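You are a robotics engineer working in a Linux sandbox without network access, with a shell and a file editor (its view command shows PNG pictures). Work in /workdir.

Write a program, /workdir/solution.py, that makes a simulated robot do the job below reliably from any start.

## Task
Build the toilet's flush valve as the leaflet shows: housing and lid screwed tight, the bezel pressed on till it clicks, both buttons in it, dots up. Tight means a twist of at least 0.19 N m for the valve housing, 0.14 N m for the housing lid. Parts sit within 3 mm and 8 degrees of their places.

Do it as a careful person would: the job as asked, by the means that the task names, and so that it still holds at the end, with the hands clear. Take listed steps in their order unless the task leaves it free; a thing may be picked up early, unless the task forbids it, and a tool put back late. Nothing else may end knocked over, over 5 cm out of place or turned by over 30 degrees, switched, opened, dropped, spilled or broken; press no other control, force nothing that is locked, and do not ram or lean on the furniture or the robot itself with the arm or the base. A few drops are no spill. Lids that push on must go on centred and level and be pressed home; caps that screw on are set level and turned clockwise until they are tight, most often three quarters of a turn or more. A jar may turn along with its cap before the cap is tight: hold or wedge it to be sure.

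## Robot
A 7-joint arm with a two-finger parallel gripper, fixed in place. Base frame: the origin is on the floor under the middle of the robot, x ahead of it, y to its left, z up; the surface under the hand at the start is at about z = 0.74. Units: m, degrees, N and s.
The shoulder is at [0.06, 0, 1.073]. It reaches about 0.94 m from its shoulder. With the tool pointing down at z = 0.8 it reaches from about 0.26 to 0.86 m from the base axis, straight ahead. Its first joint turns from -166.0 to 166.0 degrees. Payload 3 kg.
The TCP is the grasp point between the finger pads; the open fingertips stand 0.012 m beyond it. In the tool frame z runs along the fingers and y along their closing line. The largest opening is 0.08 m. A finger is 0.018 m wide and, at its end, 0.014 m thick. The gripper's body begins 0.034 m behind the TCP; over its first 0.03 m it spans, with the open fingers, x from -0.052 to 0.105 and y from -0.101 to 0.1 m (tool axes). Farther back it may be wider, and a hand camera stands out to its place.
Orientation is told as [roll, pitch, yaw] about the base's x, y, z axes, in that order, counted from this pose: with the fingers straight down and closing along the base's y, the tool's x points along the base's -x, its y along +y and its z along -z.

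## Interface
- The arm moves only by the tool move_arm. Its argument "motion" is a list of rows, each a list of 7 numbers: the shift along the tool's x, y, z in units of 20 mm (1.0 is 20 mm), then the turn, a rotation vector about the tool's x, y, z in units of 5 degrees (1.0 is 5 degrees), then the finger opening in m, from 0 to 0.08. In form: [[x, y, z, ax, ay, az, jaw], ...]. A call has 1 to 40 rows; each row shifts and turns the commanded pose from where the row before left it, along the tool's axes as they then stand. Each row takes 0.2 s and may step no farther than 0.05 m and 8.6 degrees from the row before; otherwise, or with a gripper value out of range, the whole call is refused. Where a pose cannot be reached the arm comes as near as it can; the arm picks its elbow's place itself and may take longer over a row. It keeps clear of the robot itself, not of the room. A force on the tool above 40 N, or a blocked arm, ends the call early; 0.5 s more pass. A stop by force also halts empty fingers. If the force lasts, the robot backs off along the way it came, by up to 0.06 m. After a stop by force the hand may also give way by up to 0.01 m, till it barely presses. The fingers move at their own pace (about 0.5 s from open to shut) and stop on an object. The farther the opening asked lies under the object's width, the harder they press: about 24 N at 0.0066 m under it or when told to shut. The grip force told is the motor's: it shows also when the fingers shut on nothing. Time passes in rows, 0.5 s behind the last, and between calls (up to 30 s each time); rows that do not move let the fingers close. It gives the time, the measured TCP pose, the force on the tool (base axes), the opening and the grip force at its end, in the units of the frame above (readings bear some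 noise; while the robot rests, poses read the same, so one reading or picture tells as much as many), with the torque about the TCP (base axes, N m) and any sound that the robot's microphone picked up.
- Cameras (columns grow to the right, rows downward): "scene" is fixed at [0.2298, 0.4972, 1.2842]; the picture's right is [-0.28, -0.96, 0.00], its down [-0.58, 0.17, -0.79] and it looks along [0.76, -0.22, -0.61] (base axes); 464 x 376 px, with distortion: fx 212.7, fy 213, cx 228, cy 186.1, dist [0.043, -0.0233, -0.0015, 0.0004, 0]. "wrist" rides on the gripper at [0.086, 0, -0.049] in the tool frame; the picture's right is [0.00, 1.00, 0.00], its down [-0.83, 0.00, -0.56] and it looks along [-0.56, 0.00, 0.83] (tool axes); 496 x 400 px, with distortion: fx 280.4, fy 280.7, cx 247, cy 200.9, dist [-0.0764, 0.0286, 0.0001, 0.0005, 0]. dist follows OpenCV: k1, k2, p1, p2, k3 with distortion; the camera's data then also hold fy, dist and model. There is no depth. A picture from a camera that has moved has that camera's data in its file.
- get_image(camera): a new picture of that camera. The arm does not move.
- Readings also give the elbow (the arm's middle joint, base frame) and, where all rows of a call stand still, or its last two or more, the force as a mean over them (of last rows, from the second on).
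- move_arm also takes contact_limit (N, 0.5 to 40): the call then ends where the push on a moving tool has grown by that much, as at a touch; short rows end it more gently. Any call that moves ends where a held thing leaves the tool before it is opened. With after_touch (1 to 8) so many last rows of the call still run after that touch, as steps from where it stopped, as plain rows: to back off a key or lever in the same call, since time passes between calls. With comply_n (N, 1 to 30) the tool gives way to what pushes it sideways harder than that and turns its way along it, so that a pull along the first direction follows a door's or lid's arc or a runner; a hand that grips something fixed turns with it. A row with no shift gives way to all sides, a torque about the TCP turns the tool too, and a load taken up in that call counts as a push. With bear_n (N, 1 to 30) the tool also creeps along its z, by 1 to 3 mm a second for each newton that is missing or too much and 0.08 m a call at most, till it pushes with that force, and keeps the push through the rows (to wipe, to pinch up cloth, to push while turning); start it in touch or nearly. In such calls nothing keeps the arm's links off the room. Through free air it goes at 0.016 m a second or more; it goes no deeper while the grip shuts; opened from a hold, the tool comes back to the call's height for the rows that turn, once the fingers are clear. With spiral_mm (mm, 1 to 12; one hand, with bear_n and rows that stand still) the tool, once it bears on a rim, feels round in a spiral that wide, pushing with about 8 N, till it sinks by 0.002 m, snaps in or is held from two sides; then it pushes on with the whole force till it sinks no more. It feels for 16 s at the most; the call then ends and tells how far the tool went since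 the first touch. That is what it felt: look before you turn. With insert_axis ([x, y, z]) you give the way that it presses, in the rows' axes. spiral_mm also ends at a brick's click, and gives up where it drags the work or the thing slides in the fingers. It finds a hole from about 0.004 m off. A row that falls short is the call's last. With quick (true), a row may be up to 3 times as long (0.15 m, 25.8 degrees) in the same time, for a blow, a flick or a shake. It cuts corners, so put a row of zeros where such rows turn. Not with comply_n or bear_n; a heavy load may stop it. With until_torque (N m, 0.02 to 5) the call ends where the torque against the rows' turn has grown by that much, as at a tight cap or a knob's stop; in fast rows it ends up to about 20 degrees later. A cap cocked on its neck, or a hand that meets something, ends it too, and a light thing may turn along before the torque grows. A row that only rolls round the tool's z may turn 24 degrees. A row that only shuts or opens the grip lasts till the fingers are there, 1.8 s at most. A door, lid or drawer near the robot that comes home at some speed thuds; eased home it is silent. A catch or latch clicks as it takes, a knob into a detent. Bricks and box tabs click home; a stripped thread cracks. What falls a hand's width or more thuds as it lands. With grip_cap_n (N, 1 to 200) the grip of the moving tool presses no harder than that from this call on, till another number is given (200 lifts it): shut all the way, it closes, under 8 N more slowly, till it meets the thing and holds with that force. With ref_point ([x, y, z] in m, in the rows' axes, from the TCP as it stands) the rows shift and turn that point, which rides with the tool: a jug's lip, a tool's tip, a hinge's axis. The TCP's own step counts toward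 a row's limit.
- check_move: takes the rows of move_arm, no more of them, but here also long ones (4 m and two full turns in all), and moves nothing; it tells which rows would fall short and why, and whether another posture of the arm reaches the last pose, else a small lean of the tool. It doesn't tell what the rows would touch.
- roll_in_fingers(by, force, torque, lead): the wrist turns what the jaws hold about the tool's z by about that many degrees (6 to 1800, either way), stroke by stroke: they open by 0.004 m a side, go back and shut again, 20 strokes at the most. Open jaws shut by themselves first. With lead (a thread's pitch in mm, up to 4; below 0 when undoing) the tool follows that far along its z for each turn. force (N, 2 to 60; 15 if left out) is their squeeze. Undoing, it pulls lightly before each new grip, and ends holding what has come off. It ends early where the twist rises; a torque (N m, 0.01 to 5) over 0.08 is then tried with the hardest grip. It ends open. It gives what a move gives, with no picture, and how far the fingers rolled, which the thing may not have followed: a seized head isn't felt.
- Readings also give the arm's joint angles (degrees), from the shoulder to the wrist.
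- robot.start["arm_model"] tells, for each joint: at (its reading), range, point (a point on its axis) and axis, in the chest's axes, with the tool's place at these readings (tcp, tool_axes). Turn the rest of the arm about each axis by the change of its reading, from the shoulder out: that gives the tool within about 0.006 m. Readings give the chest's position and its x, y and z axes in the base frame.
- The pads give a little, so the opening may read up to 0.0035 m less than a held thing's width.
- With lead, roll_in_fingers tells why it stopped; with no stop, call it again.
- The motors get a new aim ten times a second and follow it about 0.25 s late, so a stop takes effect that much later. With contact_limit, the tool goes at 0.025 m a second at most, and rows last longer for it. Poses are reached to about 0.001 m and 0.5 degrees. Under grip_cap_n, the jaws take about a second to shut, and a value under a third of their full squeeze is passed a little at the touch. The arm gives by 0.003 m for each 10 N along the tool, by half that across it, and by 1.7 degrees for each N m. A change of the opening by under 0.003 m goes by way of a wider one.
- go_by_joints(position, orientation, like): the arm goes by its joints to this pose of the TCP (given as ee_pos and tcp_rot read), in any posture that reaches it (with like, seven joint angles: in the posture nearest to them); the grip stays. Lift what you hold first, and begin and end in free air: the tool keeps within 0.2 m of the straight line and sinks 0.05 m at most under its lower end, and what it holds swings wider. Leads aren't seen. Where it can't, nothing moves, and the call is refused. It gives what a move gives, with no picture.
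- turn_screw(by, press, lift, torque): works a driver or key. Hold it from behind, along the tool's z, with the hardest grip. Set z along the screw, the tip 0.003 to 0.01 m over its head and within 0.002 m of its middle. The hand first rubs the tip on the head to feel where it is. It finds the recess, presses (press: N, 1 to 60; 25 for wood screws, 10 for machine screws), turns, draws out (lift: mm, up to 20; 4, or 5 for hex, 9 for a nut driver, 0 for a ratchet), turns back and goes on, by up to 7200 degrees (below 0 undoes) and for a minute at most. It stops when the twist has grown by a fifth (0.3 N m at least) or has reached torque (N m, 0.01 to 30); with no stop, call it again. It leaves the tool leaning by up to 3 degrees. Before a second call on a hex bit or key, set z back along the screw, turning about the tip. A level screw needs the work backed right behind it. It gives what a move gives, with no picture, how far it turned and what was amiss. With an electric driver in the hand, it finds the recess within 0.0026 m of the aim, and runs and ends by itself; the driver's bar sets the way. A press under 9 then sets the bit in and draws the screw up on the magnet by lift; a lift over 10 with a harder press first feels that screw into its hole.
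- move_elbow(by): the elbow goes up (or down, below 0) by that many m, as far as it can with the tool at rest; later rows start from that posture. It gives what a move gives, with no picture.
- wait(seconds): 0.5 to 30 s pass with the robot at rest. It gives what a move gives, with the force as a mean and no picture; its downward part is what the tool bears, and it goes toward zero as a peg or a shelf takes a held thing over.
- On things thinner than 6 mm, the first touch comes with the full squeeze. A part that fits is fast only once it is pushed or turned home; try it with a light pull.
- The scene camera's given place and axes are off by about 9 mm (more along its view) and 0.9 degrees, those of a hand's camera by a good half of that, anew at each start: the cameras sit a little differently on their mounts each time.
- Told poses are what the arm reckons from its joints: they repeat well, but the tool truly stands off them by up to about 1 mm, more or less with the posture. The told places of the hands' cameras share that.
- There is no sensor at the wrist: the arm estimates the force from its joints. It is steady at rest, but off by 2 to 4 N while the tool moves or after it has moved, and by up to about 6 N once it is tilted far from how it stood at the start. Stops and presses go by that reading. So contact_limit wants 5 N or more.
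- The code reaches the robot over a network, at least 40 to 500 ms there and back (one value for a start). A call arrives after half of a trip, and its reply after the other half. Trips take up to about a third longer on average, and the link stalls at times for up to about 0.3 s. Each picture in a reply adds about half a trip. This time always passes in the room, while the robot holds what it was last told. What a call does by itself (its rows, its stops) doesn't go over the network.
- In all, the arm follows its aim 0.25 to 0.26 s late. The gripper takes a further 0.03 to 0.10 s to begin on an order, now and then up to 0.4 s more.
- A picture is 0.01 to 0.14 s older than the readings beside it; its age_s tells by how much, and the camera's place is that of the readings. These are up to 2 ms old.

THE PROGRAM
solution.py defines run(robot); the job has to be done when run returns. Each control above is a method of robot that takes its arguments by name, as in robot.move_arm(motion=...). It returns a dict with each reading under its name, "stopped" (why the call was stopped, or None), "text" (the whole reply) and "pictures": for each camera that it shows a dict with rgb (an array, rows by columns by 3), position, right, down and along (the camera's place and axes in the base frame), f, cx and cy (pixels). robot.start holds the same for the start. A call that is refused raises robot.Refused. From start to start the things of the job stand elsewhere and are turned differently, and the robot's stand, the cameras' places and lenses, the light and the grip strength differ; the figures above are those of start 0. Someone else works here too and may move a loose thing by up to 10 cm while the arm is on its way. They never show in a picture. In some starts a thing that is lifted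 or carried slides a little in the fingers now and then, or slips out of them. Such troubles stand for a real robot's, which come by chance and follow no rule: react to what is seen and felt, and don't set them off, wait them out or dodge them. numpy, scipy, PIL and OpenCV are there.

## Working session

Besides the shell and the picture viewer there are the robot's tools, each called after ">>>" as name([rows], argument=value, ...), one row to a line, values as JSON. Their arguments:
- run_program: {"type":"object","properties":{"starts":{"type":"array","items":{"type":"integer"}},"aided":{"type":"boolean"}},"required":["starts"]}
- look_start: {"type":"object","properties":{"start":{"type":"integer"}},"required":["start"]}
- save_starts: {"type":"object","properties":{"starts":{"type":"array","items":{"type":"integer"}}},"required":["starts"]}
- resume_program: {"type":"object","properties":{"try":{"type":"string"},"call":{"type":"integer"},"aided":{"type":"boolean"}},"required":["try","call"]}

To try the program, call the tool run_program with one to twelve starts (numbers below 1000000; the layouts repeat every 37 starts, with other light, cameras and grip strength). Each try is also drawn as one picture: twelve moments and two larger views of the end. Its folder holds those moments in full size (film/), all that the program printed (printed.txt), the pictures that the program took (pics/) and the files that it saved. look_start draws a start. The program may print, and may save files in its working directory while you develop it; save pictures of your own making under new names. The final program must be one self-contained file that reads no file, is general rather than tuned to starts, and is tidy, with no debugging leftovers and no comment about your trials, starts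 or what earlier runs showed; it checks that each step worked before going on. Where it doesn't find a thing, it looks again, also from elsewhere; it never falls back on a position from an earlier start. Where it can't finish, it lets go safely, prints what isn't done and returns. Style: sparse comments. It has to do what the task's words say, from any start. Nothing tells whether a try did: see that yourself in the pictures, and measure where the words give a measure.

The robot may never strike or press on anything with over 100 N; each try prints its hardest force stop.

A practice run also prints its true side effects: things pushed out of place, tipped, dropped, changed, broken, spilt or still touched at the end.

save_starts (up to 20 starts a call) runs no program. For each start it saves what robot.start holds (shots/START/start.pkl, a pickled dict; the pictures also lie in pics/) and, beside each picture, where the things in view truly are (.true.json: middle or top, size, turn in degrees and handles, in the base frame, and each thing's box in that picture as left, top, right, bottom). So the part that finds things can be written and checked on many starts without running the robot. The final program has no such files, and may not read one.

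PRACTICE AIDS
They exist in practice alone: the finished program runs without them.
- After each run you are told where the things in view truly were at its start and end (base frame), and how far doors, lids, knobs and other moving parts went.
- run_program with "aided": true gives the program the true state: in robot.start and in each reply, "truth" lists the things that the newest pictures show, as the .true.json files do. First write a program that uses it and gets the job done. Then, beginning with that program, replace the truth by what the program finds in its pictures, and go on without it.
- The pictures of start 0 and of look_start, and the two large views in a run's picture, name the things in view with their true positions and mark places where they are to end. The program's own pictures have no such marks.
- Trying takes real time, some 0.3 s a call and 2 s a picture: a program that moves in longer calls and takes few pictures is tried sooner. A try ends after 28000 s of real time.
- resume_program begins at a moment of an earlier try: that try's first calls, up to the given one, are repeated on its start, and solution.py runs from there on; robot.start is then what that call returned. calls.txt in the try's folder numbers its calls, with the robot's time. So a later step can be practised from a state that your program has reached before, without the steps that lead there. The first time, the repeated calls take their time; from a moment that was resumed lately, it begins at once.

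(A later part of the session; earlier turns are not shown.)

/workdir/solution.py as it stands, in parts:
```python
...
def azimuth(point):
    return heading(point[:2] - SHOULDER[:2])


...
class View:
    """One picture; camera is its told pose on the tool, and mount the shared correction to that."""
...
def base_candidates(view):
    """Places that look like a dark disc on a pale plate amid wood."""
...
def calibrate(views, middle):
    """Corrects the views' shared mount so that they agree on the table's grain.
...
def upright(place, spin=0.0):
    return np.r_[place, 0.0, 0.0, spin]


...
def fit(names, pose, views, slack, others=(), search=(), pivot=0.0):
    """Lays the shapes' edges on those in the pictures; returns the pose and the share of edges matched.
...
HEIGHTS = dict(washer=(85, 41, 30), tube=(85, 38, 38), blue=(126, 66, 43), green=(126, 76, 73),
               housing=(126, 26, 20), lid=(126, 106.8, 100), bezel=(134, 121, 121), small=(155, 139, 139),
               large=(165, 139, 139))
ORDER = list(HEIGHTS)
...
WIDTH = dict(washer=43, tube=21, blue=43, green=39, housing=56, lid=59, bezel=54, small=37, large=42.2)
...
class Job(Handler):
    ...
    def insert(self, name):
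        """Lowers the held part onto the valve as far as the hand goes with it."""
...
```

View /workdir/view/cmp.png

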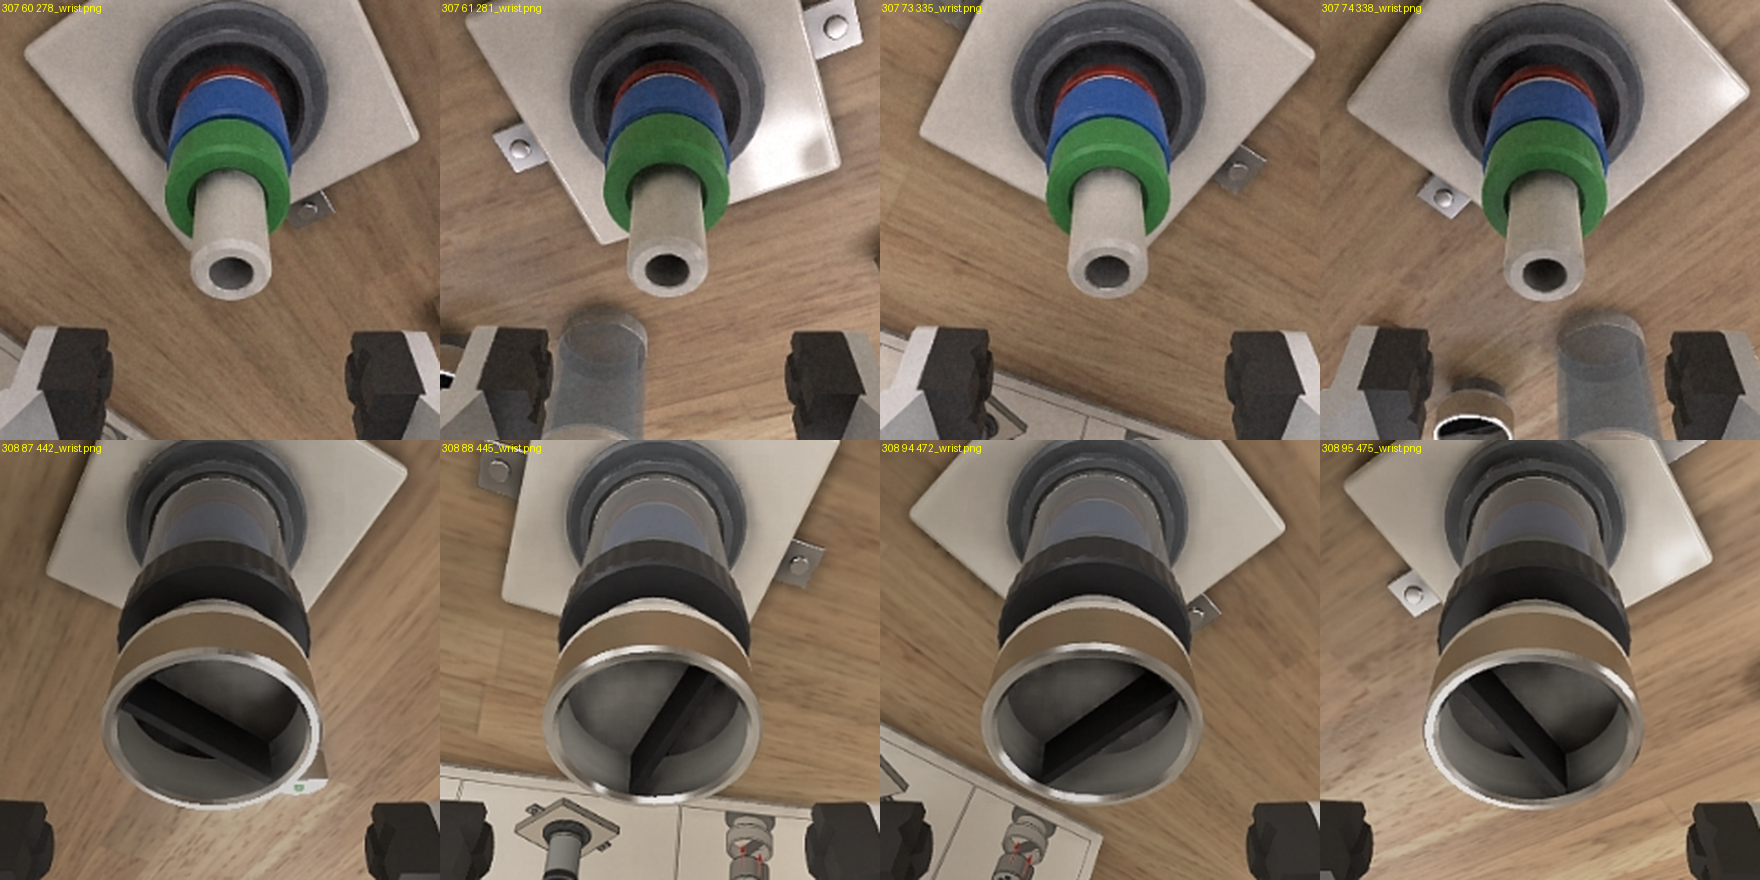

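```bash
cd /workdir; cat runs/047_start308/pics/442_wrist.json | head -c 700; echo; cat > /tmp/chk.py <<'E'
import sys,glob,json,numpy as np
sys.path.insert(0,'/workdir')
from PIL import Image
import solution as S
np.set_printoptions(precision=1,suppress=True)
def load(r):
    ps=sorted(glob.glob(f'/workdir/runs/{r}/pics/*wrist.png'),key=lambda p:int(p.split('/')[-1].split('_')[0]))
    out=[]
    for p in ps:
        d=json.load(open(p[:-3]+'json')); d['rgb']=np.array(Image.open(p).convert('RGB')); out.append(d)
    return out
def survey(pics):
    mount=np.zeros(6)
    views=[S.View(p,mount=mount,gap=80) for p in pics[2:15]]
    score,xy=max((f for v in views[:9] for f in S.base_candidates(v)),key=S.first_of)
    base=np.r_[xy,740.]
    floor=base[2]=S.calibrate(views,base) or 740
    close=views[-4:]
    b,m=S.fit(["base"],S.upright(base),close,(14,14,0,0,0,0),search=(0,1))
    b=max((S.fit(["base","plate"],S.upright(b[:3],spin),close,(1,1,0,0,0,6),search=(5,)) for spin in S.azimuth(base)+np.arange(-84,90,12)),key=S.second_of)[0]
    return mount,floor,b
if __name__=='__main__':
  for r,name,pairs in (('047_start307','green',((60,61),(73,74))),('047_start308','bezel',((87,88),(94,95)))):
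    pics=load(r); mount,floor,b=survey(pics); print(r,mount,floor,b)
    seat=lambda n:S.upright(np.r_[b[:2],floor+S.HEIGHTS[n][2]],b[5]-90)
    others=[('base',b)]+[(n,seat(n)) for n in S.ORDER[:S.ORDER.index(name)]]
    for pair in pairs:
        views=[S.View(pics[k],mount=mount,gap=S.WIDTH[name]+12) for k in pair]
        o=name in S.ORIENTED
        pose,m=S.fit([name],seat(name),views,(1.5,1.5,12,0,0,8*o),others,(2,5)[:1+o])
        p2,m2=S.fit([name],seat(name),views,(1.5,1.5,2,0,0,4*o),others)
        print(pair,'scan',pose-seat(name),round(m,2),'| local',p2-seat(name),round(m2,2))
E
python3 /tmp/chk.py
```

```text
{"position": [0.7422, 0.0248, 0.9801], "right": [-0.8775, -0.4797, -0.0011], "down": [-0.398, 0.7266, 0.56], "along": [-0.2678, 0.4918, -0.8285], "f": 280.4, "cx": 247.0, "cy": 200.9, "fy": 280.7, "dist": [-0.0764, 0.0286, 0.0001, 0.0005, 0], "model": "radial", "age_s": 0.037}
047_start307 [ -1.7   5.1 -15.3  -0.2  -0.4  -0.5] 741.0175089391983 [699.5 200.  741.   -0.    0.   -0.2]
(60, 61) scan [ 0.7 -0.  -2.1 -0.   0.  -0. ] 0.38 | local [ 0.8 -0.1 -1.7 -0.  -0.  -0. ] 0.39
(73, 74) scan [ 0.3 -0.  -2.4 -0.   0.  -0. ] 0.42 | local [ 0.8  0.4 -0.4  0.   0.   0. ] 0.7
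047_start308 [ 3.   0.6 -6.7  0.1 -0.4 -0. ] 741.1247125263222 [701.3 100.5 741.1   0.   -0.    0. ]
(87, 88) scan [ 0.2 -0.3  0.2 -0.   0.  -7.4] 0.4 | local [ 0.2 -0.3  0.2  0.   0.   0.9] 0.34
(94, 95) scan [-0.3 -0.4  0.3  0.   0.   0.6] 0.48 | local [-0.3 -0.4  0.3  0.   0.   0.6] 0.48
```

```bash
cd /workdir; cp solution.py dev/final_v2.py; printf 'def run(robot):\n    robot.wait(seconds=0.5)\n' > solution.py; sed -n 440,447p runs/047_start308/calls.txt
```

```text
440 625.8 s move_arm
441 627.2 s move_arm
442 627.9 s move_arm
443 628.0 s get_image
444 629.0 s move_arm
445 633.1 s move_arm
446 633.9 s move_arm
447 634.0 s get_image
```

>>> resume_program(try="047_start308", call=445)

```text
start 308: the program ran to its end; ended at 634 s after 1 calls; force stops 0; side effects: fv small is still touched; picture: runs/048_start308/film.png
truly, at the start (base frame, m): seal washer middle [0.524, 0.141, 0.744], turned -140.0 degrees; overflow tube middle [0.738, -0.055, 0.784], turned -148.0 degrees; blue float middle [0.712, 0.267, 0.755], turned 25.0 degrees; green float middle [0.611, -0.025, 0.75], turned -75.0 degrees; large flush button middle [0.823, 0.133, 0.753], turned 78.0 degrees; small flush button middle [0.615, 0.133, 0.753], turned -63.0 degrees; valve housing middle [0.816, 0.212, 0.786], turned -154.0 degrees; housing lid middle [0.657, -0.14, 0.757], turned 175.0 degrees; button bezel middle [0.704, 0.545, 0.757], turned -148.0 degrees
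truly, at the end (base frame, m): seal washer middle [0.7, 0.1, 0.774], turned -138.0 degrees; blue float middle [0.7, 0.1, 0.798], turned 20.0 degrees; green float middle [0.7, 0.101, 0.823], turned -74.0 degrees; large flush button middle [0.525, 0.028, 0.753], turned 85.0 degrees; small flush button middle [0.7, 0.115, 0.929], turned -89.0 degrees; valve housing middle [0.7, 0.1, 0.806], turned 25.0 degrees; housing lid middle [0.7, 0.1, 0.857], turned -178.0 degrees; button bezel middle [0.7, 0.1, 0.878], turned -90.0 degrees; leaflet middle [0.997, 0.095, 0.873], turned -81.0 degrees
```

```bash
cd /workdir; cp dev/final_v2.py solution.py; cmp solution.py runs/047_start308/solution.py && echo restored
```

```text
restored
```

```bash
cd /workdir; grep get_image runs/047_start308/calls.txt | sed -n '87p;88p;89p'; printf 'def run(robot):\n    robot.wait(seconds=0.5)\n' > solution.py
```

```text
399 578.3 s get_image
402 582.7 s get_image
406 586.5 s get_image
```

>>> resume_program(try="047_start308", call=402)

```text
start 308: the program ran to its end; ended at 584 s after 1 calls; force stops 0; side effects: none; picture: runs/049_start308/film.png
truly, at the start (base frame, m): seal washer middle [0.524, 0.141, 0.744], turned -140.0 degrees; overflow tube middle [0.738, -0.055, 0.784], turned -148.0 degrees; blue float middle [0.712, 0.267, 0.755], turned 25.0 degrees; green float middle [0.611, -0.025, 0.75], turned -75.0 degrees; large flush button middle [0.823, 0.133, 0.753], turned 78.0 degrees; small flush button middle [0.615, 0.133, 0.753], turned -63.0 degrees; valve housing middle [0.816, 0.212, 0.786], turned -154.0 degrees; housing lid middle [0.657, -0.14, 0.757], turned 175.0 degrees; button bezel middle [0.704, 0.545, 0.757], turned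 -148.0 degrees
truly, at the end (base frame, m): seal washer middle [0.7, 0.1, 0.774], turned -138.0 degrees; blue float middle [0.7, 0.1, 0.798], turned 20.0 degrees; green float middle [0.7, 0.101, 0.823], turned -74.0 degrees; large flush button middle [0.525, 0.028, 0.753], turned 85.0 degrees; small flush button middle [0.573, 0.224, 0.753], turned -56.0 degrees; valve housing middle [0.7, 0.1, 0.806], turned 25.0 degrees; housing lid middle [0.7, 0.1, 0.857], turned -178.0 degrees; button bezel middle [0.7, 0.1, 0.878], turned -98.0 degrees; leaflet middle [0.997, 0.095, 0.873], turned -81.0 degrees
```

```bash
cd /workdir; cp dev/final_v2.py solution.py; cmp solution.py runs/047_start308/solution.py && echo restored
```

```text
restored
```

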